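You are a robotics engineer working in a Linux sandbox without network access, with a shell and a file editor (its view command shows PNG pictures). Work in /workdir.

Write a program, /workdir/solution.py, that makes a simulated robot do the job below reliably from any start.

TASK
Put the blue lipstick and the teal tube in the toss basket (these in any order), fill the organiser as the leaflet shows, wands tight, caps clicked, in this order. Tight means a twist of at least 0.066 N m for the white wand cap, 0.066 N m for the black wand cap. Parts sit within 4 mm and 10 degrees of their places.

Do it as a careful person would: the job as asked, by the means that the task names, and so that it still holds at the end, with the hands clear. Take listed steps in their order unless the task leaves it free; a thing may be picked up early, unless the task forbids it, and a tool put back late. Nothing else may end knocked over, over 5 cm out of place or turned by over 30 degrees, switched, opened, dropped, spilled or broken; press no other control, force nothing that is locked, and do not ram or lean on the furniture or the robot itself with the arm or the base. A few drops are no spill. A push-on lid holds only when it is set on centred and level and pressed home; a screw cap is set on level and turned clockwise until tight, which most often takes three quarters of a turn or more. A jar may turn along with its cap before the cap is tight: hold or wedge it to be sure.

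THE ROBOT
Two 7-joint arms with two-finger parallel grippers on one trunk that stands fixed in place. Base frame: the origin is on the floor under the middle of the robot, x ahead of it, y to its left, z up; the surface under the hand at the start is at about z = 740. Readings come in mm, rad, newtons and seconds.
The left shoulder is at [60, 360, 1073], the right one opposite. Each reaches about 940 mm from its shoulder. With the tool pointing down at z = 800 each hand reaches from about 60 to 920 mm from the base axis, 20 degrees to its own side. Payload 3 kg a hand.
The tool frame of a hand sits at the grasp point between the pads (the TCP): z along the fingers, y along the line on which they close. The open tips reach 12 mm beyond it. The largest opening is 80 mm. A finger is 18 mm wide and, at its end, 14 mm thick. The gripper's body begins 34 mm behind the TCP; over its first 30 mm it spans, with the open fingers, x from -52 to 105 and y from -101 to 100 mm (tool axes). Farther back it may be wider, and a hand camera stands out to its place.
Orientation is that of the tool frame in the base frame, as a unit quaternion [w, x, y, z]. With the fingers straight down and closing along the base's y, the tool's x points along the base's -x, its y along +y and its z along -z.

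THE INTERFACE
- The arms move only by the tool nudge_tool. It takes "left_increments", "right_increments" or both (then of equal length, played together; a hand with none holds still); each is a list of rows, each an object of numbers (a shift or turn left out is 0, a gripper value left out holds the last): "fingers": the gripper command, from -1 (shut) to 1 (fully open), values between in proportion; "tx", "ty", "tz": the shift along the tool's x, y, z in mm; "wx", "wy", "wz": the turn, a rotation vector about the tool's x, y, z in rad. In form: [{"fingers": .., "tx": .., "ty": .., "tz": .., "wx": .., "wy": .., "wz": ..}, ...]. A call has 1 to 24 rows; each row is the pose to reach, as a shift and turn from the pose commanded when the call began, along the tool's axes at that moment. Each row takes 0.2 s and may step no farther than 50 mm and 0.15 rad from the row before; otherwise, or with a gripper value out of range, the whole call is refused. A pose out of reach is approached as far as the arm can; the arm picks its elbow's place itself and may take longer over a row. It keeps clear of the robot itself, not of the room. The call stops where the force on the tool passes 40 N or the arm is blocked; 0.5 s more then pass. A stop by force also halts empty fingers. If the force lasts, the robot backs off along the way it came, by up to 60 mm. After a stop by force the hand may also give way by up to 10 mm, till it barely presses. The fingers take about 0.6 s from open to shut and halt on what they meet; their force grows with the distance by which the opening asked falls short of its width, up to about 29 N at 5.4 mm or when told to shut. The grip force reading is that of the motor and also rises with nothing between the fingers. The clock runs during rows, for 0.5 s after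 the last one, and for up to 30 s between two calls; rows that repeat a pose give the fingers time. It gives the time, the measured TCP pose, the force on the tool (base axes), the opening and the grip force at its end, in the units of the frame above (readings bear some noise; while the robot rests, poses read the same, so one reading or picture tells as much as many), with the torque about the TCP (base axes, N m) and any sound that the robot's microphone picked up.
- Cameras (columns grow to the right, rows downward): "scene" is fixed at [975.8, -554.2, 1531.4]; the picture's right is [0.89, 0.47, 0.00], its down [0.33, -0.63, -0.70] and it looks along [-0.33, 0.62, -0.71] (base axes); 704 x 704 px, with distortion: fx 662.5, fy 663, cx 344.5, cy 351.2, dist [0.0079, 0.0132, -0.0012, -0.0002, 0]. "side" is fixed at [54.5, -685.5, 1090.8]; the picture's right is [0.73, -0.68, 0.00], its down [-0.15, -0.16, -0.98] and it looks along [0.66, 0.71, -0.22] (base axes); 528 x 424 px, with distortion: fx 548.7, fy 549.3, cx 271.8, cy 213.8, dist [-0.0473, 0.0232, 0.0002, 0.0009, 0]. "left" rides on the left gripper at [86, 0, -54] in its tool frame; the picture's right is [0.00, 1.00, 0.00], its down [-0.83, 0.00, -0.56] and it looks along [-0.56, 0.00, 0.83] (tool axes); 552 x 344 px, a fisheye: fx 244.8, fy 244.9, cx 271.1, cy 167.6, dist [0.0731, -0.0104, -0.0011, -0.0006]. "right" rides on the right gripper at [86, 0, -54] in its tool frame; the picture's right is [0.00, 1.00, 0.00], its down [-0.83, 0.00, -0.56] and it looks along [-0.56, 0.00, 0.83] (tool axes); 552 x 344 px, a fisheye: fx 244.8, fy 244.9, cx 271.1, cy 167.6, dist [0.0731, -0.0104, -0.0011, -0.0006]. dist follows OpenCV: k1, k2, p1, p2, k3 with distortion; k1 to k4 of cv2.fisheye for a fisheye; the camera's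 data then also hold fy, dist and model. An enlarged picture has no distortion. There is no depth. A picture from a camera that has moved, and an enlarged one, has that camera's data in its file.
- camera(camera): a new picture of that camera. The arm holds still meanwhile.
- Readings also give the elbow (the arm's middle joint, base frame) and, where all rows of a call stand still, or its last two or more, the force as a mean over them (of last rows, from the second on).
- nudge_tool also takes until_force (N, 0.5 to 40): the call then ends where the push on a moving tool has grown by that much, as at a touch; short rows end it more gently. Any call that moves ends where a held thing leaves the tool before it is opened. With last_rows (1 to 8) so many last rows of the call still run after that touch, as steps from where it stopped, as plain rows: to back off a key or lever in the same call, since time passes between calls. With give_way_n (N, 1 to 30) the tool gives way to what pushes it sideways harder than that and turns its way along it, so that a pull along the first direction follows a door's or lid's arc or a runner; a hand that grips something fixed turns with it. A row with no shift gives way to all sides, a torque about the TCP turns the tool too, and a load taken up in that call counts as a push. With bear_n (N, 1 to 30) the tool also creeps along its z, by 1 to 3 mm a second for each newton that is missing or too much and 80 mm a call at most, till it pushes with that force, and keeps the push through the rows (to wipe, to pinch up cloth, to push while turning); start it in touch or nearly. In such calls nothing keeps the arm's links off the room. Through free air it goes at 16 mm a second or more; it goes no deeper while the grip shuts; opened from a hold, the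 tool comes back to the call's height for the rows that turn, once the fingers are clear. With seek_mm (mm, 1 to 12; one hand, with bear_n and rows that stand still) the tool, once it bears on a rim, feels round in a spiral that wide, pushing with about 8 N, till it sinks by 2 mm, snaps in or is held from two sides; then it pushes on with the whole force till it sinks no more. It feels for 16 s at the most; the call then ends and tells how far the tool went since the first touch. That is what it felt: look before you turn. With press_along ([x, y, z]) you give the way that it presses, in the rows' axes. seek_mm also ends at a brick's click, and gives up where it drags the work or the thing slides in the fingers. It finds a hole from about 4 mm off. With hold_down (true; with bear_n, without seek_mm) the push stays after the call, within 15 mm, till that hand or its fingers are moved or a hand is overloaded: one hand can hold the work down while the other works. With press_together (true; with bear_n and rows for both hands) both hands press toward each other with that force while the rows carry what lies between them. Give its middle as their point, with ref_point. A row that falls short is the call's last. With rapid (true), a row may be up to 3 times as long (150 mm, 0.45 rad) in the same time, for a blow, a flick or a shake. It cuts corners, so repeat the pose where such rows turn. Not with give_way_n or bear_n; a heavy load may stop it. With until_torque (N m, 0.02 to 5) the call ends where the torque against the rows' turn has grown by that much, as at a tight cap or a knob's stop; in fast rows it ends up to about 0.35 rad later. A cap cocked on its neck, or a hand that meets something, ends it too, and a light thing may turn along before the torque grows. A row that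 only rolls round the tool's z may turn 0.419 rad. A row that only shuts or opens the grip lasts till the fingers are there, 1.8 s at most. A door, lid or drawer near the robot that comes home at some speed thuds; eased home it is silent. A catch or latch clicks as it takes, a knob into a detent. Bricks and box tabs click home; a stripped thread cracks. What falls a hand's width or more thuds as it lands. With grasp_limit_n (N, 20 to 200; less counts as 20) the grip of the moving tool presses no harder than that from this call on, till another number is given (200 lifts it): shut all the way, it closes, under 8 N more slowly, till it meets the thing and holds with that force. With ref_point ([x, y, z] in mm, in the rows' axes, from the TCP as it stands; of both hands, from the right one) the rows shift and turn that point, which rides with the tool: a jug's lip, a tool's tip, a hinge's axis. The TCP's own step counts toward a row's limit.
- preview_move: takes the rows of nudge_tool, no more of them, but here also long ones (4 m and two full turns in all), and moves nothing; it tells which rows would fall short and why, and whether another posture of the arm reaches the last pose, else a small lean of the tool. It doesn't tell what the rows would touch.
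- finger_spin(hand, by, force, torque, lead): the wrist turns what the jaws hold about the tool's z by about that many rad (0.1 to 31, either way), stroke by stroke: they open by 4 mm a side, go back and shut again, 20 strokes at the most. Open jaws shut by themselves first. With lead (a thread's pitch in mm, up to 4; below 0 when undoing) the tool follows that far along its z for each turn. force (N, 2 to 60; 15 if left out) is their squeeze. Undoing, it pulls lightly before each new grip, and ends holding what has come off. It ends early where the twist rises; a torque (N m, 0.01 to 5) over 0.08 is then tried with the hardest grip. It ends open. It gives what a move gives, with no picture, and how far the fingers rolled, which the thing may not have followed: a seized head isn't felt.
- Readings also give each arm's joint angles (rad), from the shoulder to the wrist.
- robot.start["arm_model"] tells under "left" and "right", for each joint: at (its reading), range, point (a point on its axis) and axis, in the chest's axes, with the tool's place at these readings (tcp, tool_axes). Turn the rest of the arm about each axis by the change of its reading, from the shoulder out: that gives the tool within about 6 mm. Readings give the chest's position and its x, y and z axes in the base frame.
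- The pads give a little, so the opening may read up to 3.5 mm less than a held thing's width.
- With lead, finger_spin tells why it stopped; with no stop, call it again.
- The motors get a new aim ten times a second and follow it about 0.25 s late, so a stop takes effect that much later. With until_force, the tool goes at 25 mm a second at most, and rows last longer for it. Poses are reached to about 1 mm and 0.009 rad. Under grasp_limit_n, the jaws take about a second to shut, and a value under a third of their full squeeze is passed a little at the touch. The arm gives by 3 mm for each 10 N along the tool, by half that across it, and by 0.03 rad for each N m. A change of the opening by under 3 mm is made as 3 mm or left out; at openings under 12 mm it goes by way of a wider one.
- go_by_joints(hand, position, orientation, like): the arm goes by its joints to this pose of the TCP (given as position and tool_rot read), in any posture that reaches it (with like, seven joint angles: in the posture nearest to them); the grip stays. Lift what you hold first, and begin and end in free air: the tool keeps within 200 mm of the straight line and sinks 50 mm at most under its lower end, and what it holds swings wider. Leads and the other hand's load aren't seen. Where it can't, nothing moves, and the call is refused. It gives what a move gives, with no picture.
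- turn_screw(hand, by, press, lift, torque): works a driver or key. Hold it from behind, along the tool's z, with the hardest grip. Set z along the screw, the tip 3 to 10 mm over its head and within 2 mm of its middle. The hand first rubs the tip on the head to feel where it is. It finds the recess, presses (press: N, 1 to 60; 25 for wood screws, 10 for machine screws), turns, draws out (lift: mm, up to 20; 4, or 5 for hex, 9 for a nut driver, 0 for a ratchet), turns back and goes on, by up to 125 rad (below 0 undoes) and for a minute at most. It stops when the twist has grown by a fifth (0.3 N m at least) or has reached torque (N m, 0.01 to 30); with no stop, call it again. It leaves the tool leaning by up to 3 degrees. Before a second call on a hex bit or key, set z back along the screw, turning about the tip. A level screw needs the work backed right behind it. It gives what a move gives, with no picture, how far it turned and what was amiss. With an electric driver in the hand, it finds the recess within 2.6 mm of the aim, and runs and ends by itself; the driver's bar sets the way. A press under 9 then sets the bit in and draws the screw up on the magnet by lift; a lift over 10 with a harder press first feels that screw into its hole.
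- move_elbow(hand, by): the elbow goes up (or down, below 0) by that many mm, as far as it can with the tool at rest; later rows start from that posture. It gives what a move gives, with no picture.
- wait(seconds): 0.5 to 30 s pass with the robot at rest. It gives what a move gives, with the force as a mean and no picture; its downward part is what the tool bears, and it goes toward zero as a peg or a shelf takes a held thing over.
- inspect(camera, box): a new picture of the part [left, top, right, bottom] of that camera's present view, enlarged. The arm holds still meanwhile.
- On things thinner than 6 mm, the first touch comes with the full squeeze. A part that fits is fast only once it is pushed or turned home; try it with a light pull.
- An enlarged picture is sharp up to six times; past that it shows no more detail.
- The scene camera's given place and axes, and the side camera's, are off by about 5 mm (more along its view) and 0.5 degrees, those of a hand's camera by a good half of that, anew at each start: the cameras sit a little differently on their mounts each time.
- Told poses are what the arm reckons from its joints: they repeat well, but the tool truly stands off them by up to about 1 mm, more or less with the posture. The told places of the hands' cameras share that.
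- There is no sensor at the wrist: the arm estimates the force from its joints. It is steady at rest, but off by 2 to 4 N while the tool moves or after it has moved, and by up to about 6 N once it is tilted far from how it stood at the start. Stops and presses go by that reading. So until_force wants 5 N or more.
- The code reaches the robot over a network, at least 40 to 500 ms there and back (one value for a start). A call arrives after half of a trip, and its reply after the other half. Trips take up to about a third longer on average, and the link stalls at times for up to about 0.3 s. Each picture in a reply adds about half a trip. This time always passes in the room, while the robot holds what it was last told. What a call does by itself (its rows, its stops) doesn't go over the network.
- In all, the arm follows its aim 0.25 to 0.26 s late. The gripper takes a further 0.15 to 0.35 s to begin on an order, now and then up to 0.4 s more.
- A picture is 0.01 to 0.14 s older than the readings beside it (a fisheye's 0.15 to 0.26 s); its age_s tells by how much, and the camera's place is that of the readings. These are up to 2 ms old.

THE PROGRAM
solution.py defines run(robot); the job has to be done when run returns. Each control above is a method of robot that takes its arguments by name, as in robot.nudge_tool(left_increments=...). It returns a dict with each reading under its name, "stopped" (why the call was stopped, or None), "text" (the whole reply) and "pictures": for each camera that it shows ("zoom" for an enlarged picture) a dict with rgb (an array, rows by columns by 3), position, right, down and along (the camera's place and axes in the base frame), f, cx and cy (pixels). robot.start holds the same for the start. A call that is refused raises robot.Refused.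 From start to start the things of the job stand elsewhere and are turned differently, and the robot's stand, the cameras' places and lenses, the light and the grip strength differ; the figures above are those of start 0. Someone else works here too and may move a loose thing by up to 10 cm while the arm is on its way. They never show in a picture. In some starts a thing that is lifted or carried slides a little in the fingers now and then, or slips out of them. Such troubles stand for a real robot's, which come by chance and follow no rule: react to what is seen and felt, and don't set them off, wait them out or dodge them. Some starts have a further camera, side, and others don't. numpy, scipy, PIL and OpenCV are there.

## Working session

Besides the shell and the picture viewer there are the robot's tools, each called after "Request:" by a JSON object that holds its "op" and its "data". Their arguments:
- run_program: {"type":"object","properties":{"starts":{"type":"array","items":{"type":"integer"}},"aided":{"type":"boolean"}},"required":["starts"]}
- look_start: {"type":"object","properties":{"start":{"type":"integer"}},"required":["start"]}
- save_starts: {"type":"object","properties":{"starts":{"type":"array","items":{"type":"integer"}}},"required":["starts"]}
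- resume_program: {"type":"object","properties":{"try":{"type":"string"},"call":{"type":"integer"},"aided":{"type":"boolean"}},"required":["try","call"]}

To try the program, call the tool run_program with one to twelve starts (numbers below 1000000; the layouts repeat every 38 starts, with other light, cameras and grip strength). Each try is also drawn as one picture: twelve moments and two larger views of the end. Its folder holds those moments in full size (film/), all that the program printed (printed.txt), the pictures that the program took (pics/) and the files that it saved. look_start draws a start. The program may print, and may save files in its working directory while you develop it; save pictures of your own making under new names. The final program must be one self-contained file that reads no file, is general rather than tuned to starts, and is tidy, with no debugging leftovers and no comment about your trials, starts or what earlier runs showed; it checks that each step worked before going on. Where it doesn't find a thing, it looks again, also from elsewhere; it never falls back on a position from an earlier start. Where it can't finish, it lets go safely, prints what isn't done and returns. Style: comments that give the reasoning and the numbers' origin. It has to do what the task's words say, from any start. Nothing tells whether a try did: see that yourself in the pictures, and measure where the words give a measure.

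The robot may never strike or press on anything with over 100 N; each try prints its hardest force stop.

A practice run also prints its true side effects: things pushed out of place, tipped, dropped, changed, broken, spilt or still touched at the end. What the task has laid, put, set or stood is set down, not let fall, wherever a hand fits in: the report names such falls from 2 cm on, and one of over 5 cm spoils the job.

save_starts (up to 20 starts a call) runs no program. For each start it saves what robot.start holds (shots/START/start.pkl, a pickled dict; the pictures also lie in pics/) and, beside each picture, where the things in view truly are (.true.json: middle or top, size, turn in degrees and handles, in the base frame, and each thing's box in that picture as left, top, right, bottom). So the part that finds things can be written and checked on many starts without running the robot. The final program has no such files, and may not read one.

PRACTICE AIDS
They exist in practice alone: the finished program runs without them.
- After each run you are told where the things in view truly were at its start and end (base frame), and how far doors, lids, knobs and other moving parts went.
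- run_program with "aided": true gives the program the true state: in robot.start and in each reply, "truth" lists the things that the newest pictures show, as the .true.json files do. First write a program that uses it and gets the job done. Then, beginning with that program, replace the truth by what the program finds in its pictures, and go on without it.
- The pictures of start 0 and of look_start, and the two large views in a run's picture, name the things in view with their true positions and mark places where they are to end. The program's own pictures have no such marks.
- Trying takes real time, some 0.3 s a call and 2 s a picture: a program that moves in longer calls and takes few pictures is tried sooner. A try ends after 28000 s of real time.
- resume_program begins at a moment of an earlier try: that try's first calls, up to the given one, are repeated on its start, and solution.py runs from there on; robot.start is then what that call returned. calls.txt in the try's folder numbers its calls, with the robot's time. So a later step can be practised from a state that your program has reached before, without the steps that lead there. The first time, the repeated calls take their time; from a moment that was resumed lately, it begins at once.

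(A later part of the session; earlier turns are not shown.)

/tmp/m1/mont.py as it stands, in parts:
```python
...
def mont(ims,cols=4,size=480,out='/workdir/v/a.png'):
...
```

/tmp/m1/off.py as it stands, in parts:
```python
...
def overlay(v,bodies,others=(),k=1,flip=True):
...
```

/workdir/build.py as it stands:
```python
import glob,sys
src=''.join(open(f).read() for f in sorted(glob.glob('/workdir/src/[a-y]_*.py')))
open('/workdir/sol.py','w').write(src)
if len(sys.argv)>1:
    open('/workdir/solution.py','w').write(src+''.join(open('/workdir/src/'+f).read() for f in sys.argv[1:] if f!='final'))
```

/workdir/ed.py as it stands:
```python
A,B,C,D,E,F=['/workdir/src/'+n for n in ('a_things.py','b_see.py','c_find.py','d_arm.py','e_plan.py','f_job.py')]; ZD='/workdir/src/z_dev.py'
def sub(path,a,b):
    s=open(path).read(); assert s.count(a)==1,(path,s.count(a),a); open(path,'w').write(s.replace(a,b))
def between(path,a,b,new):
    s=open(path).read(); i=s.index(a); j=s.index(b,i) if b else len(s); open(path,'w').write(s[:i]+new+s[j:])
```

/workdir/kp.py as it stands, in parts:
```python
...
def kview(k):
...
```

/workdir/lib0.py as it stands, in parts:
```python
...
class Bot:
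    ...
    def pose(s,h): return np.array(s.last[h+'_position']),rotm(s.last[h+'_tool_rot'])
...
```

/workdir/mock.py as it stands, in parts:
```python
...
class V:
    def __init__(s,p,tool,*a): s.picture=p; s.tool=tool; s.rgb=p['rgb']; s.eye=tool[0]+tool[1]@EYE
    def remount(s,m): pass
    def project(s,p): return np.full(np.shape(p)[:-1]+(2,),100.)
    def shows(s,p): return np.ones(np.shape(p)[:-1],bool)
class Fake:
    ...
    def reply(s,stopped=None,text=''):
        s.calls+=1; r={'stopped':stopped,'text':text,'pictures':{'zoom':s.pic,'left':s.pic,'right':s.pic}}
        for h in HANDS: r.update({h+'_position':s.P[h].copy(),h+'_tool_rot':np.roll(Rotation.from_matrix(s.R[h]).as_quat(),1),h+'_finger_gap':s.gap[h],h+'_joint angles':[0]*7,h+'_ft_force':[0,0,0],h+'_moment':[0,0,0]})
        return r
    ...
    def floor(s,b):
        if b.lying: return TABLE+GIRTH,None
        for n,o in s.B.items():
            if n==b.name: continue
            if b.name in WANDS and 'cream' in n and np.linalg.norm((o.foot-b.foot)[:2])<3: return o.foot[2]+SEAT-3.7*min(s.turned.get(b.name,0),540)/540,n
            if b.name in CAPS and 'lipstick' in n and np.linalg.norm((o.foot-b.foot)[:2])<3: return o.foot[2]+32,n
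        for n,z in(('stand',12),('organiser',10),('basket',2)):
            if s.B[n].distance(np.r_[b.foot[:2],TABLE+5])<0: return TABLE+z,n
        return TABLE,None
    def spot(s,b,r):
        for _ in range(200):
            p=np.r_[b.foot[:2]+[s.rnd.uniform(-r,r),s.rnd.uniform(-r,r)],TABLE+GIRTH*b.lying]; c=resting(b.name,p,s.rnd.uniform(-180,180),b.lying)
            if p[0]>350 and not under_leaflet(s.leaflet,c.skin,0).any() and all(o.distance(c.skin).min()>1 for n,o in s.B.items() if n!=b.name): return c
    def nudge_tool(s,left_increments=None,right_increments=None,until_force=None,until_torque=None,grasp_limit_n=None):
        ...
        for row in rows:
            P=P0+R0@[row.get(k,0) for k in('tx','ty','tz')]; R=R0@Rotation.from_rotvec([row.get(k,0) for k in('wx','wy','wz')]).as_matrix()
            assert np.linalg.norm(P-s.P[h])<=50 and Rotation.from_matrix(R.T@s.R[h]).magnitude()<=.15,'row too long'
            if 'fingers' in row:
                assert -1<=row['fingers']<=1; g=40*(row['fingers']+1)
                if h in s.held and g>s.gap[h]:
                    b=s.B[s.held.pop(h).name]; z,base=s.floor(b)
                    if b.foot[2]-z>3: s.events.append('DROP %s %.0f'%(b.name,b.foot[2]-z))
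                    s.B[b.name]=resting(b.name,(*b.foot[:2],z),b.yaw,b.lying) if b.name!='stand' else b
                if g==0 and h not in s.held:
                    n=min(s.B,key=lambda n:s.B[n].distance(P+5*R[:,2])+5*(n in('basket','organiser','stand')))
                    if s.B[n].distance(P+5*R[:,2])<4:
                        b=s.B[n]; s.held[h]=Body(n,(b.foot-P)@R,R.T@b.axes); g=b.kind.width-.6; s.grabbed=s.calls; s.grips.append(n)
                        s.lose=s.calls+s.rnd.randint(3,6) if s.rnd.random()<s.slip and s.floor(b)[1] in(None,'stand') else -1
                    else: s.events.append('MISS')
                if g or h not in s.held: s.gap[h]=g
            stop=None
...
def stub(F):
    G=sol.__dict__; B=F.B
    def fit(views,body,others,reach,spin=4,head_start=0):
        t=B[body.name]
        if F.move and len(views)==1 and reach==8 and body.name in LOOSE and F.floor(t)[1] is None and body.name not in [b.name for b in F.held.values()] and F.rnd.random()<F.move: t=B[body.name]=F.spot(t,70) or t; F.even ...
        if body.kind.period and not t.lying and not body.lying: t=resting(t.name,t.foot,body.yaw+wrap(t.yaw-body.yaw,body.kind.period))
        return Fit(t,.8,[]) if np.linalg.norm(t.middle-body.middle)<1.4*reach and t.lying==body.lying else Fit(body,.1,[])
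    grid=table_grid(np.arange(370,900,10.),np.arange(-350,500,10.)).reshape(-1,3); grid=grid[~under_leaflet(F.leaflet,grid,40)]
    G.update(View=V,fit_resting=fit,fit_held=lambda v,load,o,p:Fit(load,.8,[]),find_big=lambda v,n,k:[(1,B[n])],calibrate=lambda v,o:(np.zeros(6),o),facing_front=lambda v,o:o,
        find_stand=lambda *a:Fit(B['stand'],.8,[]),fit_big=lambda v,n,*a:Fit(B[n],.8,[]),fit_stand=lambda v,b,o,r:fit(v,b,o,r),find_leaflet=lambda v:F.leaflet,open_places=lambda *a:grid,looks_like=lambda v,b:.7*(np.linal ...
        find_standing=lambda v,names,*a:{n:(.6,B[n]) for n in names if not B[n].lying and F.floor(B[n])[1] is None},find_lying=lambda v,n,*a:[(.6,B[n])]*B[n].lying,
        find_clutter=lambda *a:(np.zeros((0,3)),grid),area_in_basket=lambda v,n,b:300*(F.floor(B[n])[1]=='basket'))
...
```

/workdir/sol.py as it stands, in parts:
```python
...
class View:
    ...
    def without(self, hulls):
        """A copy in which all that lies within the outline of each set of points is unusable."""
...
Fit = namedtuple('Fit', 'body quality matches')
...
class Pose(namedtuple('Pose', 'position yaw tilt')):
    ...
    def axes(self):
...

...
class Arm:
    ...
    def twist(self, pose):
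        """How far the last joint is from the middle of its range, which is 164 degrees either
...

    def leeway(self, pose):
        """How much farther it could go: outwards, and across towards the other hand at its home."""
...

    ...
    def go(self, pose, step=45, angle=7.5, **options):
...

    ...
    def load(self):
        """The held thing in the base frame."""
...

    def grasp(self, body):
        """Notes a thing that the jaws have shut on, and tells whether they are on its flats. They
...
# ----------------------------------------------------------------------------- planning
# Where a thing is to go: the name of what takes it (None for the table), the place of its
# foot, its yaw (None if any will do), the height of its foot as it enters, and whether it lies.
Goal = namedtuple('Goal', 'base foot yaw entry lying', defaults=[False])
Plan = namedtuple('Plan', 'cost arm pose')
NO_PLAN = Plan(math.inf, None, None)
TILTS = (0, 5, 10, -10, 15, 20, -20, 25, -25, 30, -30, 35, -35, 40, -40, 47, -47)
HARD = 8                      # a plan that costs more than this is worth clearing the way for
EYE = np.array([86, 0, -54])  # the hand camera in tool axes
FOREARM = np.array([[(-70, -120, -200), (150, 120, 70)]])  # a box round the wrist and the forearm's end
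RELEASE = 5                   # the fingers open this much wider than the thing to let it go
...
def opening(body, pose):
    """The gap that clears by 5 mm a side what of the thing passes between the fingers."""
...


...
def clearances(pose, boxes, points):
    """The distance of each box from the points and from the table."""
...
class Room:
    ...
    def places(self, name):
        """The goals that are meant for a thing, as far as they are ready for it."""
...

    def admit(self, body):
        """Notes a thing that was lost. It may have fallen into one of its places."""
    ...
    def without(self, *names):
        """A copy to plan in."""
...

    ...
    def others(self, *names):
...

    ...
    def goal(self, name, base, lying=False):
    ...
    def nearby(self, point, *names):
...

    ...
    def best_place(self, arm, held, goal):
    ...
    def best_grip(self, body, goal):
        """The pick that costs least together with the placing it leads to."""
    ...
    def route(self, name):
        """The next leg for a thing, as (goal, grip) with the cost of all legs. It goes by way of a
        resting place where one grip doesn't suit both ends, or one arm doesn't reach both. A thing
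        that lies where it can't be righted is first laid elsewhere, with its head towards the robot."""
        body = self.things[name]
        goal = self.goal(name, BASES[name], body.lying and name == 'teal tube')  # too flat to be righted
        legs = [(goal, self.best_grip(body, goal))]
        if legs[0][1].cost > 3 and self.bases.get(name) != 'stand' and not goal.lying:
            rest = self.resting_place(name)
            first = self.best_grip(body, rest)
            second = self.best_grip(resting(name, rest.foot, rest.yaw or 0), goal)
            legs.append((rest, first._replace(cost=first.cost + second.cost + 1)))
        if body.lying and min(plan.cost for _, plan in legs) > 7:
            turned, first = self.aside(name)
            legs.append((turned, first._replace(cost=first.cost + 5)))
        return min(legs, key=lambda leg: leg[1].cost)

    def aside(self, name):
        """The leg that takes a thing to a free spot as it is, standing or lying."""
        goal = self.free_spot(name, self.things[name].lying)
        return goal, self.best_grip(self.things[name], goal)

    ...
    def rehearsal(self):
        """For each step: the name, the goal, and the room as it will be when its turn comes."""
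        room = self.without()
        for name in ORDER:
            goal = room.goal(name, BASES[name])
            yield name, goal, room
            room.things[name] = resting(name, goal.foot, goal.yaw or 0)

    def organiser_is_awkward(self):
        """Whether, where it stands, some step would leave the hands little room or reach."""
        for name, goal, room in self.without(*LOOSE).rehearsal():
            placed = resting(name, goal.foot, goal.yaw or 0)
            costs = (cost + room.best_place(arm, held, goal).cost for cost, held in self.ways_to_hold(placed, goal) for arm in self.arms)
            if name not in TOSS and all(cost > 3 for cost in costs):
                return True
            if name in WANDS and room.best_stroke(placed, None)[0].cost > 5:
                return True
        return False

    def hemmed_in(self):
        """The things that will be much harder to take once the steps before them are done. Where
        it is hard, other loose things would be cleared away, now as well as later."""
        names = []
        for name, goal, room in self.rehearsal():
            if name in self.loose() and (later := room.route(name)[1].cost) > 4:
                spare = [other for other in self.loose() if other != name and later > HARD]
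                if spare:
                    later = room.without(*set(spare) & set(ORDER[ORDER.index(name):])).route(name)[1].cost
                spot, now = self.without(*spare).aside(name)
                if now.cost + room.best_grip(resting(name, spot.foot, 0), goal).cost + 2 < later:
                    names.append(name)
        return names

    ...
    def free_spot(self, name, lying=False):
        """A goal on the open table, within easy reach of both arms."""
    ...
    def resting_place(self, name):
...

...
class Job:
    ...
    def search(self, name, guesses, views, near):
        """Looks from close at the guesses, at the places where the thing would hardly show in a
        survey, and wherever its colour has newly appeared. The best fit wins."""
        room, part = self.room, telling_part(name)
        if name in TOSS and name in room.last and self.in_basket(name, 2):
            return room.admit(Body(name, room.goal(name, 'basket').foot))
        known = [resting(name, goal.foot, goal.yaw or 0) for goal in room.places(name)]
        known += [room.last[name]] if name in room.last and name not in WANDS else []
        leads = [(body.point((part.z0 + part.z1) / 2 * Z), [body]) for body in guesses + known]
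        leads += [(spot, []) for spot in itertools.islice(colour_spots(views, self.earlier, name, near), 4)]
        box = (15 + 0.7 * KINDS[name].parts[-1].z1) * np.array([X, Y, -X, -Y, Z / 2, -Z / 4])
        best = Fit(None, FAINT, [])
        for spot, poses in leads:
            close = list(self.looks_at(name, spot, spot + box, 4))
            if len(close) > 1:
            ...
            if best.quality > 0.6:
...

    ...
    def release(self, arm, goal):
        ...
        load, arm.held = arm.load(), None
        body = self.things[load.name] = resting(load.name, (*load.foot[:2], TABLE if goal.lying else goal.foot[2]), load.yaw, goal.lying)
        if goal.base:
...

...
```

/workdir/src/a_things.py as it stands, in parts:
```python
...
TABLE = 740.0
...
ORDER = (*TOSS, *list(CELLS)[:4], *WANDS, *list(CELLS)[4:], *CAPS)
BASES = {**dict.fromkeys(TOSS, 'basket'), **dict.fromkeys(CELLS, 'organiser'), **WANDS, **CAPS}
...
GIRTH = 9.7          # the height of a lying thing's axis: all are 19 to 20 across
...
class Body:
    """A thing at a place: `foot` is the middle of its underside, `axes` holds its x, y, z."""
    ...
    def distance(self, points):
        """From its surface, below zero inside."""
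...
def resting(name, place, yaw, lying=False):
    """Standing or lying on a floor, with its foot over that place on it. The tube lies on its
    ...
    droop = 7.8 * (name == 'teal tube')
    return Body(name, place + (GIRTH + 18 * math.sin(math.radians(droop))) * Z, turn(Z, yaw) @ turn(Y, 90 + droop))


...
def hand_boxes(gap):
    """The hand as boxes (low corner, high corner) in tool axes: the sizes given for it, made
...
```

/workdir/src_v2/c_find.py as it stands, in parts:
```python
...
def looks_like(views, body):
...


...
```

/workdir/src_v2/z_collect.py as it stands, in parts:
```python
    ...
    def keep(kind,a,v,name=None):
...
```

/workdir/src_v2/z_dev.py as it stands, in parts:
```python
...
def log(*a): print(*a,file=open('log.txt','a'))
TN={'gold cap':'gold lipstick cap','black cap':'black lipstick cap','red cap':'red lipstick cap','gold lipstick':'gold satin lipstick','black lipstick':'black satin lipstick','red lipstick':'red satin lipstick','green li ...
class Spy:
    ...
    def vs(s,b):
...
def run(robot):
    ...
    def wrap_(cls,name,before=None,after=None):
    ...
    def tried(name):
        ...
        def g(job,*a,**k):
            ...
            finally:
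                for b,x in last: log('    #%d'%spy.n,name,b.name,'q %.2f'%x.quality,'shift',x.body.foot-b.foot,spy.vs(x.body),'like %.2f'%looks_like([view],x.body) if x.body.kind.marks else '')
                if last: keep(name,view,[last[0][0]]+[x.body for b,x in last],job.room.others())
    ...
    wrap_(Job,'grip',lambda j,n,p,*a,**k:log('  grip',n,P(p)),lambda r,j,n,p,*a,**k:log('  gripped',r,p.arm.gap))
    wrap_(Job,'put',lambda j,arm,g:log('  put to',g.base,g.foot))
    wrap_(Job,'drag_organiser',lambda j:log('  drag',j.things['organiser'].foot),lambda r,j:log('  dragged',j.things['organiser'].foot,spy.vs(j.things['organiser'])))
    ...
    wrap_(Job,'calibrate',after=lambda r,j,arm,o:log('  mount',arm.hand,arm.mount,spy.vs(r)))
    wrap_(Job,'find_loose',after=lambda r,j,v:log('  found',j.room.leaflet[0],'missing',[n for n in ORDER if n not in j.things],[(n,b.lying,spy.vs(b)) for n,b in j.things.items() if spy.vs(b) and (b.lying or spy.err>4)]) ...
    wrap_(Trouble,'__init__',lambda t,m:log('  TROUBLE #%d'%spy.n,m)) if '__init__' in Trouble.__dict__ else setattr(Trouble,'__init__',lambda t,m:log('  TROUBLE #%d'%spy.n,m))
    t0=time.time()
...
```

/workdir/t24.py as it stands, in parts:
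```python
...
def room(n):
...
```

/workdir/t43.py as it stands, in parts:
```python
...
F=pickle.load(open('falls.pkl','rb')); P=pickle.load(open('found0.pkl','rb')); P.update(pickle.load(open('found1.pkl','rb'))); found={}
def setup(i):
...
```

```bash
cd /workdir && cat > t44.py <<'E'
from t43 import *
def parts(R,arm,pose,gap,name):
    pts=R.nearby(pose.position,name); c=clearances(pose,hand_boxes(gap),pts)
    return '%s yaw %.0f tilt %.0f fing %.1f rest %.1f(box %d) leeway %.0f twist %.0f'%(arm.hand[0],pose.yaw,pose.tilt,c[:6].min(),c[6:].min(),6+c[6:].argmin(),arm.leeway(pose),arm.twist(pose))
ims=[]
for i in map(int,sys.argv[1:]):
    R,n=setup(i); b=R.things[n]
    print(i,n,b.lean,'yaw %.0f'%b.yaw,sorted((round(o.distance(b.skin).min()),o.name) for o in R.others(n))[:3])
    for g in [R.goal(n,BASES[n],n=='teal tube'),R.resting_place(n),R.free_spot(n,True)]:
        p=R.best_grip(b,g)
        if not p.arm: print('   ',g.base,g.lying,'none'); continue
        held=Body(n,(b.foot-p.pose.position)@p.pose.axes,p.pose.axes.T@b.axes); p.arm.pose=p.pose; p.arm.axes=p.pose.axes; p.arm.gap=b.kind.width; p.arm.grasp(b); q=R.best_place(p.arm,p.arm.held,g)
        print('   ',g.base,g.lying,'%.1f'%p.cost,'pick',parts(R,p.arm,p.pose,opening(b,p.pose),n),'| place %.1f'%q.cost,parts(R,q.arm,q.pose,b.kind.width+5,n) if q.arm else '')
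    ims.append(overlay(kview(F[i]['close'][0]),[b]))
mont(ims,5,330)
E
export OMP_NUM_THREADS=1; timeout 570 python t44.py 6 7 9 14 31 50 51 57 59 60 62 75 83 87 41
```

```text
6 red lipstick 90.00000488209572 yaw -118 [(113, 'black cap'), (194, 'red cap'), (216, 'organiser')]
    organiser False none
    None False 4.7 pick l yaw -118 tilt -47 fing 2.9 rest 7.6(box 9) leeway 139 twist -24 | place 0.8 l yaw -94 tilt 43 fing 30.0 rest 20.1(box 10) leeway 278 twist -1
    None True 5.2 pick l yaw -118 tilt -0 fing 2.2 rest 28.0(box 10) leeway 234 twist -28 | place 2.6 l yaw -180 tilt -0 fing 2.2 rest 30.0(box 6) leeway 270 twist -87
7 green lipstick 89.99999875218911 yaw 66 [(4, 'organiser'), (26, 'brown lip cream'), (64, 'purple lip cream')]
    organiser False none
    None False none
    None True 8.4 pick l yaw 39 tilt 0 fing 2.2 rest 6.2(box 12) leeway 51 twist 94 | place 2.6 l yaw -180 tilt -0 fing 2.2 rest 30.0(box 6) leeway 340 twist -90
9 black cap 89.99999605032964 yaw 124 [(36, 'red cap'), (96, 'organiser'), (113, 'pink lip cream')]
    black lipstick False 13.8 pick l yaw -227 tilt -47 fing 2.9 rest 7.6(box 9) leeway 297 twist -158 | place 5.9 l yaw -114 tilt 43 fing 0.8 rest 3.7(box 7) leeway 8 twist -48
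    None False 6.4 pick r yaw 124 tilt -50 fing 3.1 rest 4.2(box 9) leeway 32 twist 35 | place 1.6 r yaw 96 tilt 40 fing 28.0 rest 10.9(box 10) leeway 208 twist -3
    None True 5.3 pick r yaw 124 tilt 0 fing 2.2 rest 23.0(box 6) leeway 92 twist 37 | place 2.6 r yaw 180 tilt -0 fing 2.2 rest 30.0(box 6) leeway 200 twist 81
14 purple lip cream 89.99999913773331 yaw -3 [(110, 'red cap'), (135, 'organiser'), (136, 'red lipstick')]
    organiser False 10.8 pick l yaw -3 tilt -40 fing 2.7 rest 13.7(box 12) leeway 111 twist 83 | place 4.4 l yaw -124 tilt 50 fing 0.6 rest 11.7(box 12) leeway 5 twist -57
    None False 5.7 pick r yaw 6 tilt -50 fing 3.1 rest 3.4(box 12) leeway 79 twist -79 | place 0.7 r yaw 96 tilt 40 fing 30.0 rest 20.9(box 10) leeway 278 twist 3
    None True 5.3 pick l yaw -3 tilt 0 fing 2.2 rest 30.0(box 6) leeway 252 twist 84 | place 2.6 l yaw -180 tilt -0 fing 2.2 rest 30.0(box 6) leeway 270 twist -86
31 black lipstick 90.00000204743914 yaw 43 [(15, 'organiser'), (26, 'purple lip cream'), (32, 'brown lip cream')]
    organiser False none
    None False none
    None True 6.4 pick l yaw -137 tilt -40 fing 2.3 rest 15.3(box 9) leeway 253 twist -59 | place 3.2 l yaw 0 tilt -40 fing 2.3 rest 15.3(box 9) leeway 197 twist 93
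50 purple lip cream 90.00000376675511 yaw -93 [(14, 'organiser'), (29, 'red lipstick'), (47, 'brown lip cream')]
    organiser False none
    None False none
    None True 9.0 pick r yaw 132 tilt 0 fing 2.2 rest 5.1(box 8) leeway 118 twist 66 | place 2.7 r yaw 0 tilt 0 fing 2.2 rest 30.0(box 6) leeway 270 twist -94
51 brown lip cream 90.00000728376021 yaw -5 [(38, 'red lipstick'), (42, 'stand'), (57, 'purple lip cream')]
    organiser False none
    None False none
    None True 9.4 pick r yaw 40 tilt 20 fing 1.4 rest 15.4(box 6) leeway 140 twist -18 | place 3.3 r yaw 180 tilt 20 fing 1.4 rest 23.6(box 10) leeway 260 twist 87
57 red cap 89.99999831359044 yaw 85 [(0, 'organiser'), (2, 'pink lip cream'), (3, 'orange lip cream')]
    red lipstick False none
    None False none
    None True none
59 teal tube 97.79999336383885 yaw -142 [(6, 'pink lip cream'), (25, 'black lipstick'), (39, 'organiser')]
    basket True 7.7 pick r yaw 200 tilt 2 fing 1.8 rest 6.6(box 9) leeway 78 twist 108 | place 1.5 r yaw 90 tilt 10 fing 2.5 rest 11.8(box 6) leeway 241 twist 32
    None False none
    None True 8.7 pick l yaw -120 tilt 2 fing 1.8 rest 10.7(box 9) leeway 266 twist -52 | place 3.1 l yaw -180 tilt 10 fing 1.6 rest 30.0(box 6) leeway 250 twist -84
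60 pink lip cream 89.99999836732015 yaw -47 [(35, 'organiser'), (39, 'orange lip cream'), (52, 'red lipstick')]
    organiser False none
    None False none
    None True 5.7 pick r yaw 133 tilt -0 fing 2.2 rest 14.5(box 9) leeway 166 twist 50 | place 2.7 r yaw 0 tilt 0 fing 2.2 rest 30.0(box 6) leeway 290 twist -93
62 white wand cap 90.00000038308269 yaw -153 [(20, 'organiser'), (37, 'stand'), (87, 'brown lip cream')]
    pink lip cream False none
    stand False none
    None True 8.6 pick r yaw 72 tilt 0 fing 2.2 rest 9.6(box 7) leeway 63 twist -3 | place 2.7 r yaw 0 tilt 0 fing 2.2 rest 30.0(box 6) leeway 140 twist -106
75 gold lipstick 90.00000257538048 yaw -6 [(32, 'organiser'), (68, 'red cap'), (90, 'gold cap')]
    organiser False none
    None False none
    None True 6.8 pick l yaw -6 tilt -0 fing 2.2 rest 4.2(box 6) leeway 344 twist 56 | place 2.8 l yaw -180 tilt -0 fing 2.2 rest 20.4(box 6) leeway 395 twist -99
83 teal tube 97.79999714957181 yaw 172 [(100, 'black lipstick'), (105, 'black cap'), (130, 'red lipstick')]
    basket True none
    None False none
    None True 6.6 pick l yaw -8 tilt -2 fing 1.7 rest 30.0(box 6) leeway 221 twist 36 | place 3.1 l yaw 0 tilt -10 fing 1.6 rest 30.0(box 6) leeway 250 twist 96
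87 white wand cap 89.99999924391899 yaw 38 [(16, 'organiser'), (23, 'red lipstick'), (42, 'pink lip cream')]
    pink lip cream False none
    stand False none
    None True 6.1 pick l yaw -138 tilt -0 fing 2.2 rest 10.8(box 8) leeway 293 twist -73 | place 2.7 l yaw 0 tilt 0 fing 2.2 rest 30.0(box 6) leeway 250 twist 101
41 black lipstick 61.601967038273344 yaw -6 [(0, 'organiser'), (50, 'gold lipstick'), (56, 'red lipstick')]
    organiser False 8.4 pick r yaw 12 tilt -10 fing 0.8 rest 10.2(box 8) leeway 130 twist -74 | place 1.2 r yaw 10 tilt 50 fing 7.9 rest 17.0(box 10) leeway 194 twist -75
    None False 6.6 pick r yaw 12 tilt -10 fing 0.8 rest 10.2(box 8) leeway 130 twist -74 | place 2.4 r yaw 90 tilt 50 fing 30.0 rest 7.0(box 10) leeway 278 twist -2
    None True 4.3 pick l yaw -10 tilt -2 fing 12.9 rest 17.3(box 7) leeway 247 twist 68 | place 3.3 l yaw -180 tilt -30 fing 1.6 rest 26.0(box 9) leeway 270 twist -86
```

View /workdir/v/a.png

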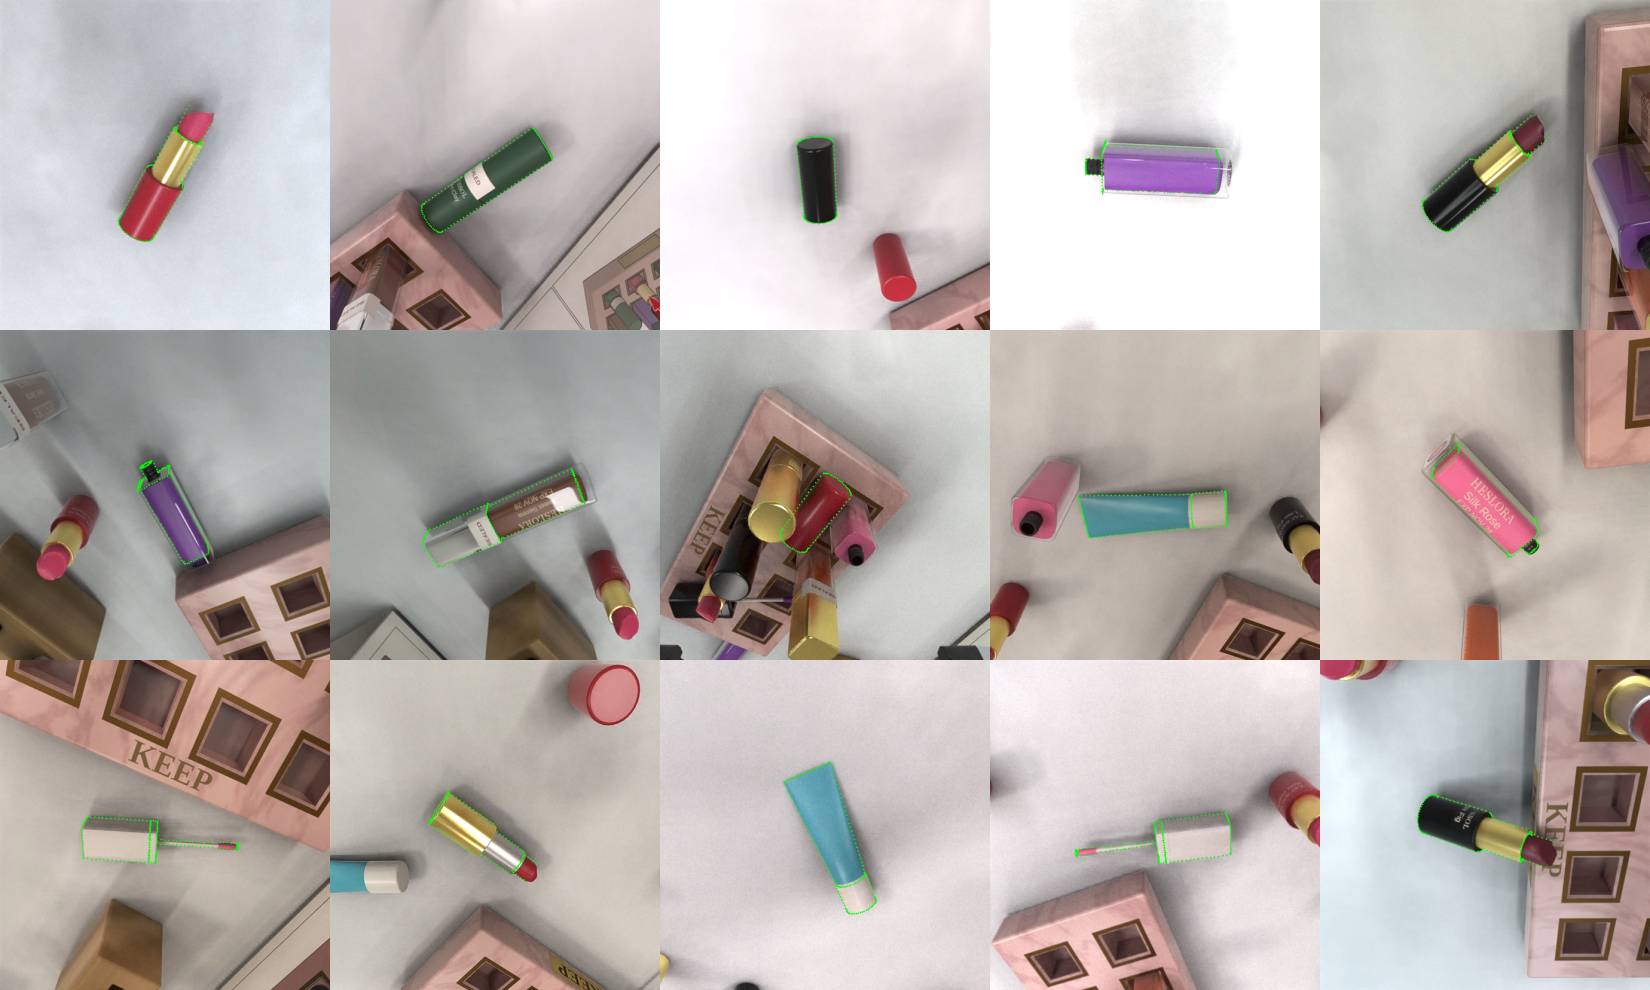

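```bash
cd /workdir && cat > p4.py <<'E'
from ed import *
between(E,"        legs = [(goal, self.best_grip(body, goal))]","    def aside(",'''        legs = [(goal, self.best_grip(body, goal))]
        if legs[0][1].cost > 3 and self.bases.get(name) != 'stand':
            rest = self.free_spot(name, True) if goal.lying else self.resting_place(name)
            onward = 1 + self.best_grip(rest.body(name), goal).cost
            first = self.best_grip(body, rest)
            legs.append((rest, first._replace(cost=first.cost + onward)))
            if body.lying and first.cost > 9 and not goal.lying:
                turned, first = self.aside(name)
                legs.append((turned, first._replace(cost=first.cost + 5 + onward)))  # righting costs about 5
        return min(legs, key=lambda leg: leg[1].cost)

''')
sub(E,'''# Where a thing is to go: the name of what takes it (None for the table), the place of its
# foot, its yaw (None if any will do), the height of its foot as it enters, and whether it lies.
Goal = namedtuple('Goal', 'base foot yaw entry lying', defaults=[False])
Plan''','''# Where a thing is to go: the name of what takes it (None for the table), the place of its
# foot, its yaw (None if any will do), the height of its foot as it enters, and whether it lies.
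class Goal(namedtuple('Goal', 'base foot yaw entry lying', defaults=[False])):
    def body(self, name):
        """The thing as it rests there."""
        return resting(name, (*self.foot[:2], TABLE) if self.lying else self.foot, self.yaw or 0, self.lying)


Plan''')
sub(E,"room.things[name] = resting(name, goal.foot, goal.yaw or 0)","room.things[name] = goal.body(name)")
sub(E,"placed = resting(name, goal.foot, goal.yaw or 0)","placed = goal.body(name)")
sub(E,"room.best_grip(resting(name, spot.foot, 0), goal)","room.best_grip(spot.body(name), goal)")
sub(F,"[resting(name, goal.foot, goal.yaw or 0) for goal in room.places(name)]","[goal.body(name) for goal in room.places(name)]")
sub(F,"room.admit(Body(name, room.goal(name, 'basket').foot))","room.admit(room.goal(name, 'basket').body(name))")
sub(F,"resting(load.name, (*load.foot[:2], TABLE if goal.lying else goal.foot[2]), load.yaw, goal.lying)","goal._replace(foot=(*load.foot[:2], goal.foot[2]), yaw=load.yaw).body(load.name)")
sub(A,"return Body(name, place + (GIRTH + 18 * math.sin(math.radians(droop))) * Z,","return Body(name, np.add(place, (GIRTH + 18 * math.sin(math.radians(droop))) * Z),")
M='/workdir/mock.py'
sub(M,"    def remount(s,m): pass\n","    def remount(s,m): pass\n    def without(s,h): return s\n")
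sub(M,"        if b.lying: return TABLE+GIRTH,None\n","        if b.lying: return (TABLE+GIRTH+2,'basket') if s.B['basket'].distance(np.r_[b.middle[:2],TABLE+5])<0 else (TABLE+GIRTH,None)\n")
sub(M,"TABLE+GIRTH*b.lying]; c=","TABLE]; c=")
sub(M,"s.B[b.name]=resting(b.name,(*b.foot[:2],z),b.yaw,b.lying) if","s.B[b.name]=resting(b.name,(*b.foot[:2],z-GIRTH*b.lying),b.yaw,b.lying) if")
sub(M,"looks_like=lambda v,b:.7*(np.linalg.norm(B[b.name].middle-b.middle)<4),","colour_spots=lambda v,e,n,near:iter([B[n].middle]),fit_anyhow=lambda v,n,spot,*a:Fit(B[n],.8 if np.linalg.norm(spot-B[n].middle)<50 else .2,[]),")
sub(M,"find_lying=lambda v,n,*a:[(.6,B[n])]*B[n].lying,","")
sub(M,"h+'_joint angles':[0]*7","h+'_joint angles':[0.]*7")
sub(ZD,",'like %.2f'%looks_like([view],x.body) if x.body.kind.marks else '')",")")
between(ZD,"    wrap_(Job,'find_loose'","    wrap_(Trouble",'''    wrap_(Job,'look_around',after=lambda r,j,v:log('  found',j.room.leaflet[0],'missing',[n for n in ORDER if n not in j.things],[(n,j.room.bases.get(n),'lean %.0f'%b.lean,spy.vs(b)) for n,b in j.things.items() if spy.vs(b) and (b.lying or spy.err>4)]))
    wrap_(Job,'search',lambda j,n,g,*a:log('  search',n,len(g),spy.T.get(TN.get(n,n))),lambda r,j,n,*a:log('  searched',n,j.room.bases.get(n),spy.vs(j.things[n]) if n in j.things else 'NOT FOUND'))
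    fa=G['fit_anyhow']
    def fa_(views,name,spot,guesses,others,sheet):
        f=fa(views,name,spot,guesses,others,sheet); log('    #%d anyhow'%spy.n,name,spot,len(guesses),'q %.2f'%f.quality,'lean %.0f'%f.body.lean,f.body.middle,spy.vs(f.body))
        for v in views: keep('anyhow',v,[f.body],others)
        return f
    G['fit_anyhow']=fa_
''')
sub(ZD,"log('  put to',g.base,g.foot)","log('  put to',g.base,g.foot,'lying'*g.lying)")
open('/workdir/src/z_drop2.txt','w').write("EXTRA.append(lambda spy,keep:setattr(spy,'drop',lambda name:0.008 if len(spy.drops)<6 else 0))\n")
E
python p4.py && python build.py && export OMP_NUM_THREADS=1 && (timeout 560 python mock.py -s 0.2 -m 0.05 1 2 3 4 5 > o1.txt 2>&1 &) ; OMP_NUM_THREADS=1 timeout 560 python mock.py -s 0.2 -m 0.05 6 7 8 9 10 > o2.txt 2>&1; cat o1.txt o2.txt
```

```text
1 3/15 724 calls 236s  ['slip orange lip cream'] extra ['blue lipstick'] [] ['Looking again: no hand can get at the orange lip cream.', 'Not done: orange lip cream, purple lip cream, brown lip cream, white wand cap, black wand cap, gold lipstick, black lipstick, red lipstick, green lipstick, gold cap, black cap, red cap.']
2 15/15 919 calls 72s  ['slip blue lipstick', 'slip pink lip cream'] extra ['blue lipstick', 'pink lip cream'] ['blue lipstick>basket r-47:5.3', 'pink lip cream>None l-47:6.0'] []
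3 15/15 1549 calls 209s  ['slip blue lipstick', 'HIT blue lipstick #8 box 3', 'HIT blue lipstick #9 box 3', 'slip pink lip cream', 'HIT pink lip cream #5 box 3', 'HIT pink lip cream #6 box 3', 'slip white wand cap', 'HIT white wand cap #6 box 0', 'HIT white wand cap #7 box 0', 'slip black cap', 'moved black cap', 'HIT black cap #5 box 0'] extra ['teal tube', 'blue lipstick', 'pink lip cream', 'red lipstick', 'black cap'] ['blue lipstick>lie r0:12.0', 'blue lipstick>basket r-50:6.0', 'pink lip cream>None l-47:6.8', 'white wand cap>lie r0:14.1', 'white wand cap>stand l-39:5.8', 'black cap>lie r0:12.5', 'black cap>None r-50:8.3', 'black cap>None r-50:8.8'] []
6 15/15 767 calls 63s  ['moved pink lip cream'] extra [] [] []
7 4/15 918 calls 283s {'organiser': 45} ['slip teal tube', 'moved teal tube', 'DROP teal tube 17', 'LOADHIT teal tube', 'slip purple lip cream'] extra ['teal tube'] ['teal tube>lie l12:8.7', 'teal tube>lie l12:6.8', 'purple lip cream>None r28:10.6'] ['Looking again: no hand can get at the purple lip cream.', 'Not done: purple lip cream, brown lip cream, white wand cap, black wand cap, gold lipstick, black lipstick, red lipstick, green lipstick, gold cap, black cap, red cap.']
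8 15/15 862 calls 96s  ['slip gold cap', 'HIT gold cap #6 box 3', 'HIT gold cap #7 box 3'] extra ['blue lipstick', 'gold cap', 'black cap'] ['gold cap>lie l-20:16.4', 'gold cap>None l-50:7.8', 'black cap>None r-30:7.3'] []
```

```bash
cd /workdir && cat > t45.py <<'E'
"""mock with dumps of the rooms in which no grip was found"""
from mock import *
g=Job.grip
def grip(j,name,plan,*a,**k):
    if not plan.arm and not getattr(j,'dumped',0):
        j.dumped=1; b=j.things[name]
        print('   NOGRIP',name,b.foot.round(),'yaw %.0f lean %.0f'%(b.yaw,b.lean),sorted((round(o.distance(b.skin).min()),o.name) for o in j.room.others(name))[:3],'sheet %.0f'%b.distance(j.room.sheet).min())
        pickle.dump((N,name,{n:(o.foot,o.axes) for n,o in j.things.items()},dict(j.room.bases)),open('/workdir/v/nogrip%d.pkl'%N,'wb'))
        raise SystemExit
    return g(j,name,plan,*a,**k)
Job.grip=grip
for N in map(int,sys.argv[1:]):
    try: go(N,0.2,0.03,False)
    except SystemExit: pass
E
export OMP_NUM_THREADS=1; python build.py z_dev.py z_drop2.txt; cp sol.py /tmp/sol_snapshot.py; (nohup python t45.py 1 7 4 5 9 10 11 12 13 14 15 16 17 18 19 20 21 22 23 24 > o1.txt 2>&1 &)
```

```text
(no output)
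```

Request:
{"op": "run_program", "data": {"starts": [1,2,12,14], "aided": true}}

```text
start 1: the program did not end by itself; ended at 1716 s after 718 calls; force stops 0; side effects: none; picture: runs/026_start1/film.png
truly, at the start (base frame, mm): blue lipstick middle [516.0, 348.0, 770.0], turned -84.0 degrees; toss basket top [658.0, -265.0, 742.0], turned -90.0 degrees; teal tube middle [809.0, 383.0, 781.0], turned -62.0 degrees; marble organiser middle [736.0, 65.0, 755.0], turned -25.0 degrees; gold satin lipstick middle [639.0, 251.0, 774.0], turned 10.0 degrees; black satin lipstick middle [531.0, 183.0, 774.0], turned 88.0 degrees; red satin lipstick middle [881.0, 373.0, 774.0], turned 165.0 degrees; green satin lipstick middle [659.0, 211.0, 778.0], turned -165.0 degrees; pink lip cream middle [556.0, 17.0, 773.0], turned 126.0 degrees; orange lip cream middle [571.0, -83.0, 789.0], turned -117.0 degrees; purple lip cream middle [580.0, -195.0, 773.0], turned 110.0 degrees; brown lip cream middle [713.0, -132.0, 789.0], turned -85.0 degrees; gold lipstick cap middle [601.0, 104.0, 762.0], turned 141.0 degrees; black lipstick cap middle [487.0, 37.0, 762.0], turned -121.0 degrees; red lipstick cap middle [744.0, 256.0, 762.0], turned -87.0 degrees; white wand cap middle [779.0, -93.0, 795.0], turned -91.0 degrees
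truly, at the end (base frame, mm): blue lipstick middle [659.0, -242.0, 772.0], turned -114.0 degrees; toss basket top [658.0, -265.0, 742.0], turned -90.0 degrees; teal tube middle [658.0, -288.0, 783.0], turned -135.0 degrees; marble organiser middle [736.0, 65.0, 755.0], turned -25.0 degrees; gold satin lipstick middle [639.0, 251.0, 774.0], turned 10.0 degrees; black satin lipstick middle [531.0, 183.0, 774.0], turned 88.0 degrees; red satin lipstick middle [881.0, 373.0, 774.0], turned 165.0 degrees; green satin lipstick middle [659.0, 211.0, 778.0], turned -165.0 degrees; pink lip cream middle [693.0, 115.0, 783.0], turned 155.0 degrees; orange lip cream middle [729.0, 96.0, 799.0], turned -25.0 degrees; purple lip cream middle [133.0, -107.0, 55.0], turned -76.0 degrees; brown lip cream middle [713.0, -132.0, 789.0], turned -85.0 degrees; gold lipstick cap middle [601.0, 104.0, 762.0], turned 141.0 degrees; black lipstick cap middle [487.0, 37.0, 762.0], turned -121.0 degrees; red lipstick cap middle [744.0, 256.0, 762.0], turned -87.0 degrees; white wand cap middle [779.0, -93.0, 795.0], turned -91.0 degrees
Looking again: the teal tube slipped out of the fingers.
Looking again: the purple lip cream slipped out of the fingers.
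Looking again: the purple lip cream slipped out of the fingers.
Looking again: the purple lip cream slipped out of the fingers.
Looking again: the purple lip cream is not found.
Looking again: the purple lip cream is not found.

start 2: the program ran to its end; ended at 3469 s after 1468 calls; force stops 0; side effects: none; picture: runs/026_start2/film.png
truly, at the start (base frame, mm): blue lipstick middle [800.0, 269.0, 770.0], turned -20.0 degrees; toss basket top [708.0, -265.0, 742.0], turned -90.0 degrees; teal tube middle [680.0, 390.0, 781.0], turned -63.0 degrees; marble organiser middle [571.0, 50.0, 755.0], turned 146.0 degrees; gold satin lipstick middle [603.0, 271.0, 774.0], turned -137.0 degrees; black satin lipstick middle [739.0, 245.0, 774.0], turned 166.0 degrees; red satin lipstick middle [629.0, 363.0, 774.0], turned 152.0 degrees; green satin lipstick middle [949.0, 309.0, 778.0], turned -176.0 degrees; pink lip cream middle [766.0, 193.0, 773.0], turned -151.0 degrees; orange lip cream middle [822.0, -84.0, 789.0], turned -64.0 degrees; purple lip cream middle [728.0, 295.0, 773.0], turned 144.0 degrees; brown lip cream middle [816.0, -148.0, 789.0], turned -49.0 degrees; gold lipstick cap middle [858.0, 212.0, 762.0], turned -53.0 degrees; black lipstick cap middle [708.0, -76.0, 762.0], turned 54.0 degrees; red lipstick cap middle [816.0, 341.0, 762.0], turned -33.0 degrees; white wand cap middle [766.0, 16.0, 795.0], turned -82.0 degrees
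truly, at the end (base frame, mm): blue lipstick middle [709.0, -240.0, 772.0], turned 172.0 degrees; toss basket top [708.0, -265.0, 742.0], turned -90.0 degrees; teal tube middle [707.0, -290.0, 783.0], turned -134.0 degrees; marble organiser middle [571.0, 50.0, 755.0], turned 146.0 degrees; gold satin lipstick middle [632.0, 33.0, 784.0], turned -39.0 degrees; black satin lipstick middle [589.0, 41.0, 788.0], turned 70.0 degrees; red satin lipstick middle [629.0, 363.0, 774.0], turned 152.0 degrees; green satin lipstick middle [949.0, 309.0, 778.0], turned -176.0 degrees; pink lip cream middle [606.0, -5.0, 783.0], turned -125.0 degrees; orange lip cream middle [568.0, 12.0, 800.0], turned 56.0 degrees; purple lip cream middle [540.0, 40.0, 783.0], turned -124.0 degrees; brown lip cream middle [506.0, 62.0, 799.0], turned -34.0 degrees; gold lipstick cap middle [858.0, 212.0, 762.0], turned -53.0 degrees; black lipstick cap middle [708.0, -76.0, 762.0], turned 54.0 degrees; red lipstick cap middle [816.0, 341.0, 762.0], turned -33.0 degrees; white wand cap middle [606.0, -5.0, 805.0], turned 147.0 degrees
Looking again: the blue lipstick slipped out of the fingers.
Looking again: the blue lipstick slipped out of the fingers.
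Looking again: the pink lip cream slipped out of the fingers.
Looking again: the pink lip cream slipped out of the fingers.
Looking again: the purple lip cream slipped out of the fingers.
Looking again: the white wand cap slipped out of the fingers.
Looking again: the black lipstick slipped out of the fingers.
Looking again: no hand can get at the black lipstick.
Looking again: no hand can get at the black lipstick.
Looking again: no hand can get at the black lipstick.
Looking again: no hand can get at the black lipstick.
Looking again: no hand can get at the black lipstick.
Looking again: no hand can get at the black lipstick.
Looking again: no hand can get at the black lipstick.
Not done: black lipstick, red lipstick, green lipstick, gold cap, black cap, red cap.
done 9/15 calls 1462 real 4260 cpu 1051

start 12: the program ran to its end; ended at 4424 s after 1625 calls; force stops 0; side effects: none; picture: runs/026_start12/film.png
truly, at the start (base frame, mm): blue lipstick middle [525.0, 503.0, 770.0], turned 72.0 degrees; toss basket top [668.0, -121.0, 742.0], turned 177.0 degrees; teal tube middle [627.0, 352.0, 781.0], turned -100.0 degrees; marble organiser middle [515.0, 178.0, 755.0], turned 61.0 degrees; gold satin lipstick middle [603.0, 399.0, 774.0], turned 40.0 degrees; black satin lipstick middle [675.0, 272.0, 774.0], turned -155.0 degrees; red satin lipstick middle [670.0, 347.0, 774.0], turned 13.0 degrees; green satin lipstick middle [717.0, 132.0, 778.0], turned 124.0 degrees; pink lip cream middle [462.0, 14.0, 773.0], turned -105.0 degrees; orange lip cream middle [529.0, 37.0, 789.0], turned -77.0 degrees; purple lip cream middle [675.0, 123.0, 773.0], turned -119.0 degrees; brown lip cream middle [631.0, 86.0, 789.0], turned -86.0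 degrees; gold lipstick cap middle [772.0, 279.0, 762.0], turned 166.0 degrees; black lipstick cap middle [472.0, 401.0, 762.0], turned -71.0 degrees; red lipstick cap middle [697.0, 209.0, 762.0], turned -175.0 degrees; white wand cap middle [704.0, 57.0, 795.0], turned -82.0 degrees
truly, at the end (base frame, mm): blue lipstick middle [525.0, 503.0, 770.0], turned 72.0 degrees; toss basket top [668.0, -121.0, 742.0], turned 177.0 degrees; teal tube middle [693.0, 93.0, 746.0], turned 117.0 degrees; marble organiser middle [515.0, 178.0, 755.0], turned 61.0 degrees; gold satin lipstick middle [603.0, 399.0, 774.0], turned 40.0 degrees; black satin lipstick middle [675.0, 272.0, 774.0], turned -155.0 degrees; red satin lipstick middle [670.0, 347.0, 774.0], turned 13.0 degrees; green satin lipstick middle [717.0, 132.0, 778.0], turned 124.0 degrees; pink lip cream middle [380.0, 40.0, 773.0], turned -179.0 degrees; orange lip cream middle [370.0, -201.0, 789.0], turned -109.0 degrees; purple lip cream middle [370.0, 269.0, 773.0], turned 141.0 degrees; brown lip cream middle [454.0, -57.0, 749.0], turned -176.0 degrees; gold lipstick cap middle [772.0, 279.0, 762.0], turned 166.0 degrees; black lipstick cap middle [472.0, 401.0, 762.0], turned -71.0 degrees; red lipstick cap middle [697.0, 209.0, 762.0], turned -175.0 degrees; white wand cap middle [704.0, 57.0, 795.0], turned -82.0 degrees
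Looking again: the teal tube slipped out of the fingers.
Looking again: the brown lip cream slipped out of the fingers.
Looking again: no hand can get at the teal tube.
Looking again: no hand can get at the teal tube.
Looking again: no hand can get at the teal tube.
Looking again: no hand can get at the teal tube.
Looking again: no hand can get at the teal tube.
Looking again: no hand can get at the teal tube.
Not done: teal tube, blue lipstick, pink lip cream, orange lip cream, purple lip cream, brown lip cream, white wand cap, black wand cap, gold lipstick, black lipstick, red lipstick, green lipstick, gold cap, black cap, red cap.
done 0/15 calls 1623 real 4664 cpu 1179

start 14: the program ran to its end; ended at 2234 s after 1202 calls; force stops 0; side effects: none; picture: runs/026_start14/film.png
truly, at the start (base frame, mm): blue lipstick middle [523.0, 188.0, 770.0], turned -61.0 degrees; toss basket top [568.0, -236.0, 742.0], turned -15.0 degrees; teal tube middle [689.0, 369.0, 781.0], turned -36.0 degrees; marble organiser middle [633.0, 55.0, 755.0], turned -89.0 degrees; gold satin lipstick middle [810.0, 418.0, 774.0], turned -136.0 degrees; black satin lipstick middle [696.0, 259.0, 774.0], turned -174.0 degrees; red satin lipstick middle [426.0, 81.0, 774.0], turned -152.0 degrees; green satin lipstick middle [632.0, 244.0, 778.0], turned -24.0 degrees; pink lip cream middle [548.0, 39.0, 773.0], turned 98.0 degrees; orange lip cream middle [750.0, -62.0, 789.0], turned -102.0 degrees; purple lip cream middle [788.0, 69.0, 773.0], turned 114.0 degrees; brown lip cream middle [587.0, -66.0, 789.0], turned -83.0 degrees; gold lipstick cap middle [736.0, 72.0, 762.0], turned -50.0 degrees; black lipstick cap middle [527.0, -60.0, 762.0],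 turned -126.0 degrees; red lipstick cap middle [461.0, 191.0, 762.0], turned -119.0 degrees; white wand cap middle [700.0, -94.0, 795.0], turned -101.0 degrees
truly, at the end (base frame, mm): blue lipstick middle [546.0, -230.0, 772.0], turned 19.0 degrees; toss basket top [568.0, -236.0, 742.0], turned -15.0 degrees; teal tube middle [592.0, -241.0, 783.0], turned -70.0 degrees; marble organiser middle [633.0, 55.0, 755.0], turned -90.0 degrees; gold satin lipstick middle [612.0, 115.0, 784.0], turned 162.0 degrees; black satin lipstick middle [612.0, 75.0, 784.0], turned -68.0 degrees; red satin lipstick middle [613.0, 34.0, 784.0], turned 124.0 degrees; green satin lipstick middle [614.0, -5.0, 788.0], turned 31.0 degrees; pink lip cream middle [658.0, 115.0, 783.0], turned 90.0 degrees; orange lip cream middle [659.0, 75.0, 799.0], turned -90.0 degrees; purple lip cream middle [660.0, 35.0, 783.0], turned -171.0 degrees; brown lip cream middle [659.0, -6.0, 799.0], turned -89.0 degrees; gold lipstick cap middle [612.0, 115.0, 804.0], turned 122.0 degrees; black lipstick cap middle [612.0, 75.0, 804.0], turned -32.0 degrees; red lipstick cap middle [613.0, 34.0, 804.0], turned -95.0 degrees; white wand cap middle [658.0, 115.0, 805.0], turned 90.0 degrees
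Looking again: the blue lipstick slipped out of the fingers.
Looking again: the brown lip cream slipped out of the fingers.
Looking again: the white wand cap slipped out of the fingers.
Looking again: the black lipstick slipped out of the fingers.
Looking again: the red lipstick slipped out of the fingers.
Looking again: the green lipstick slipped out of the fingers.
All is in its place.
done 15/15 calls 1196 real 3020 cpu 439
```

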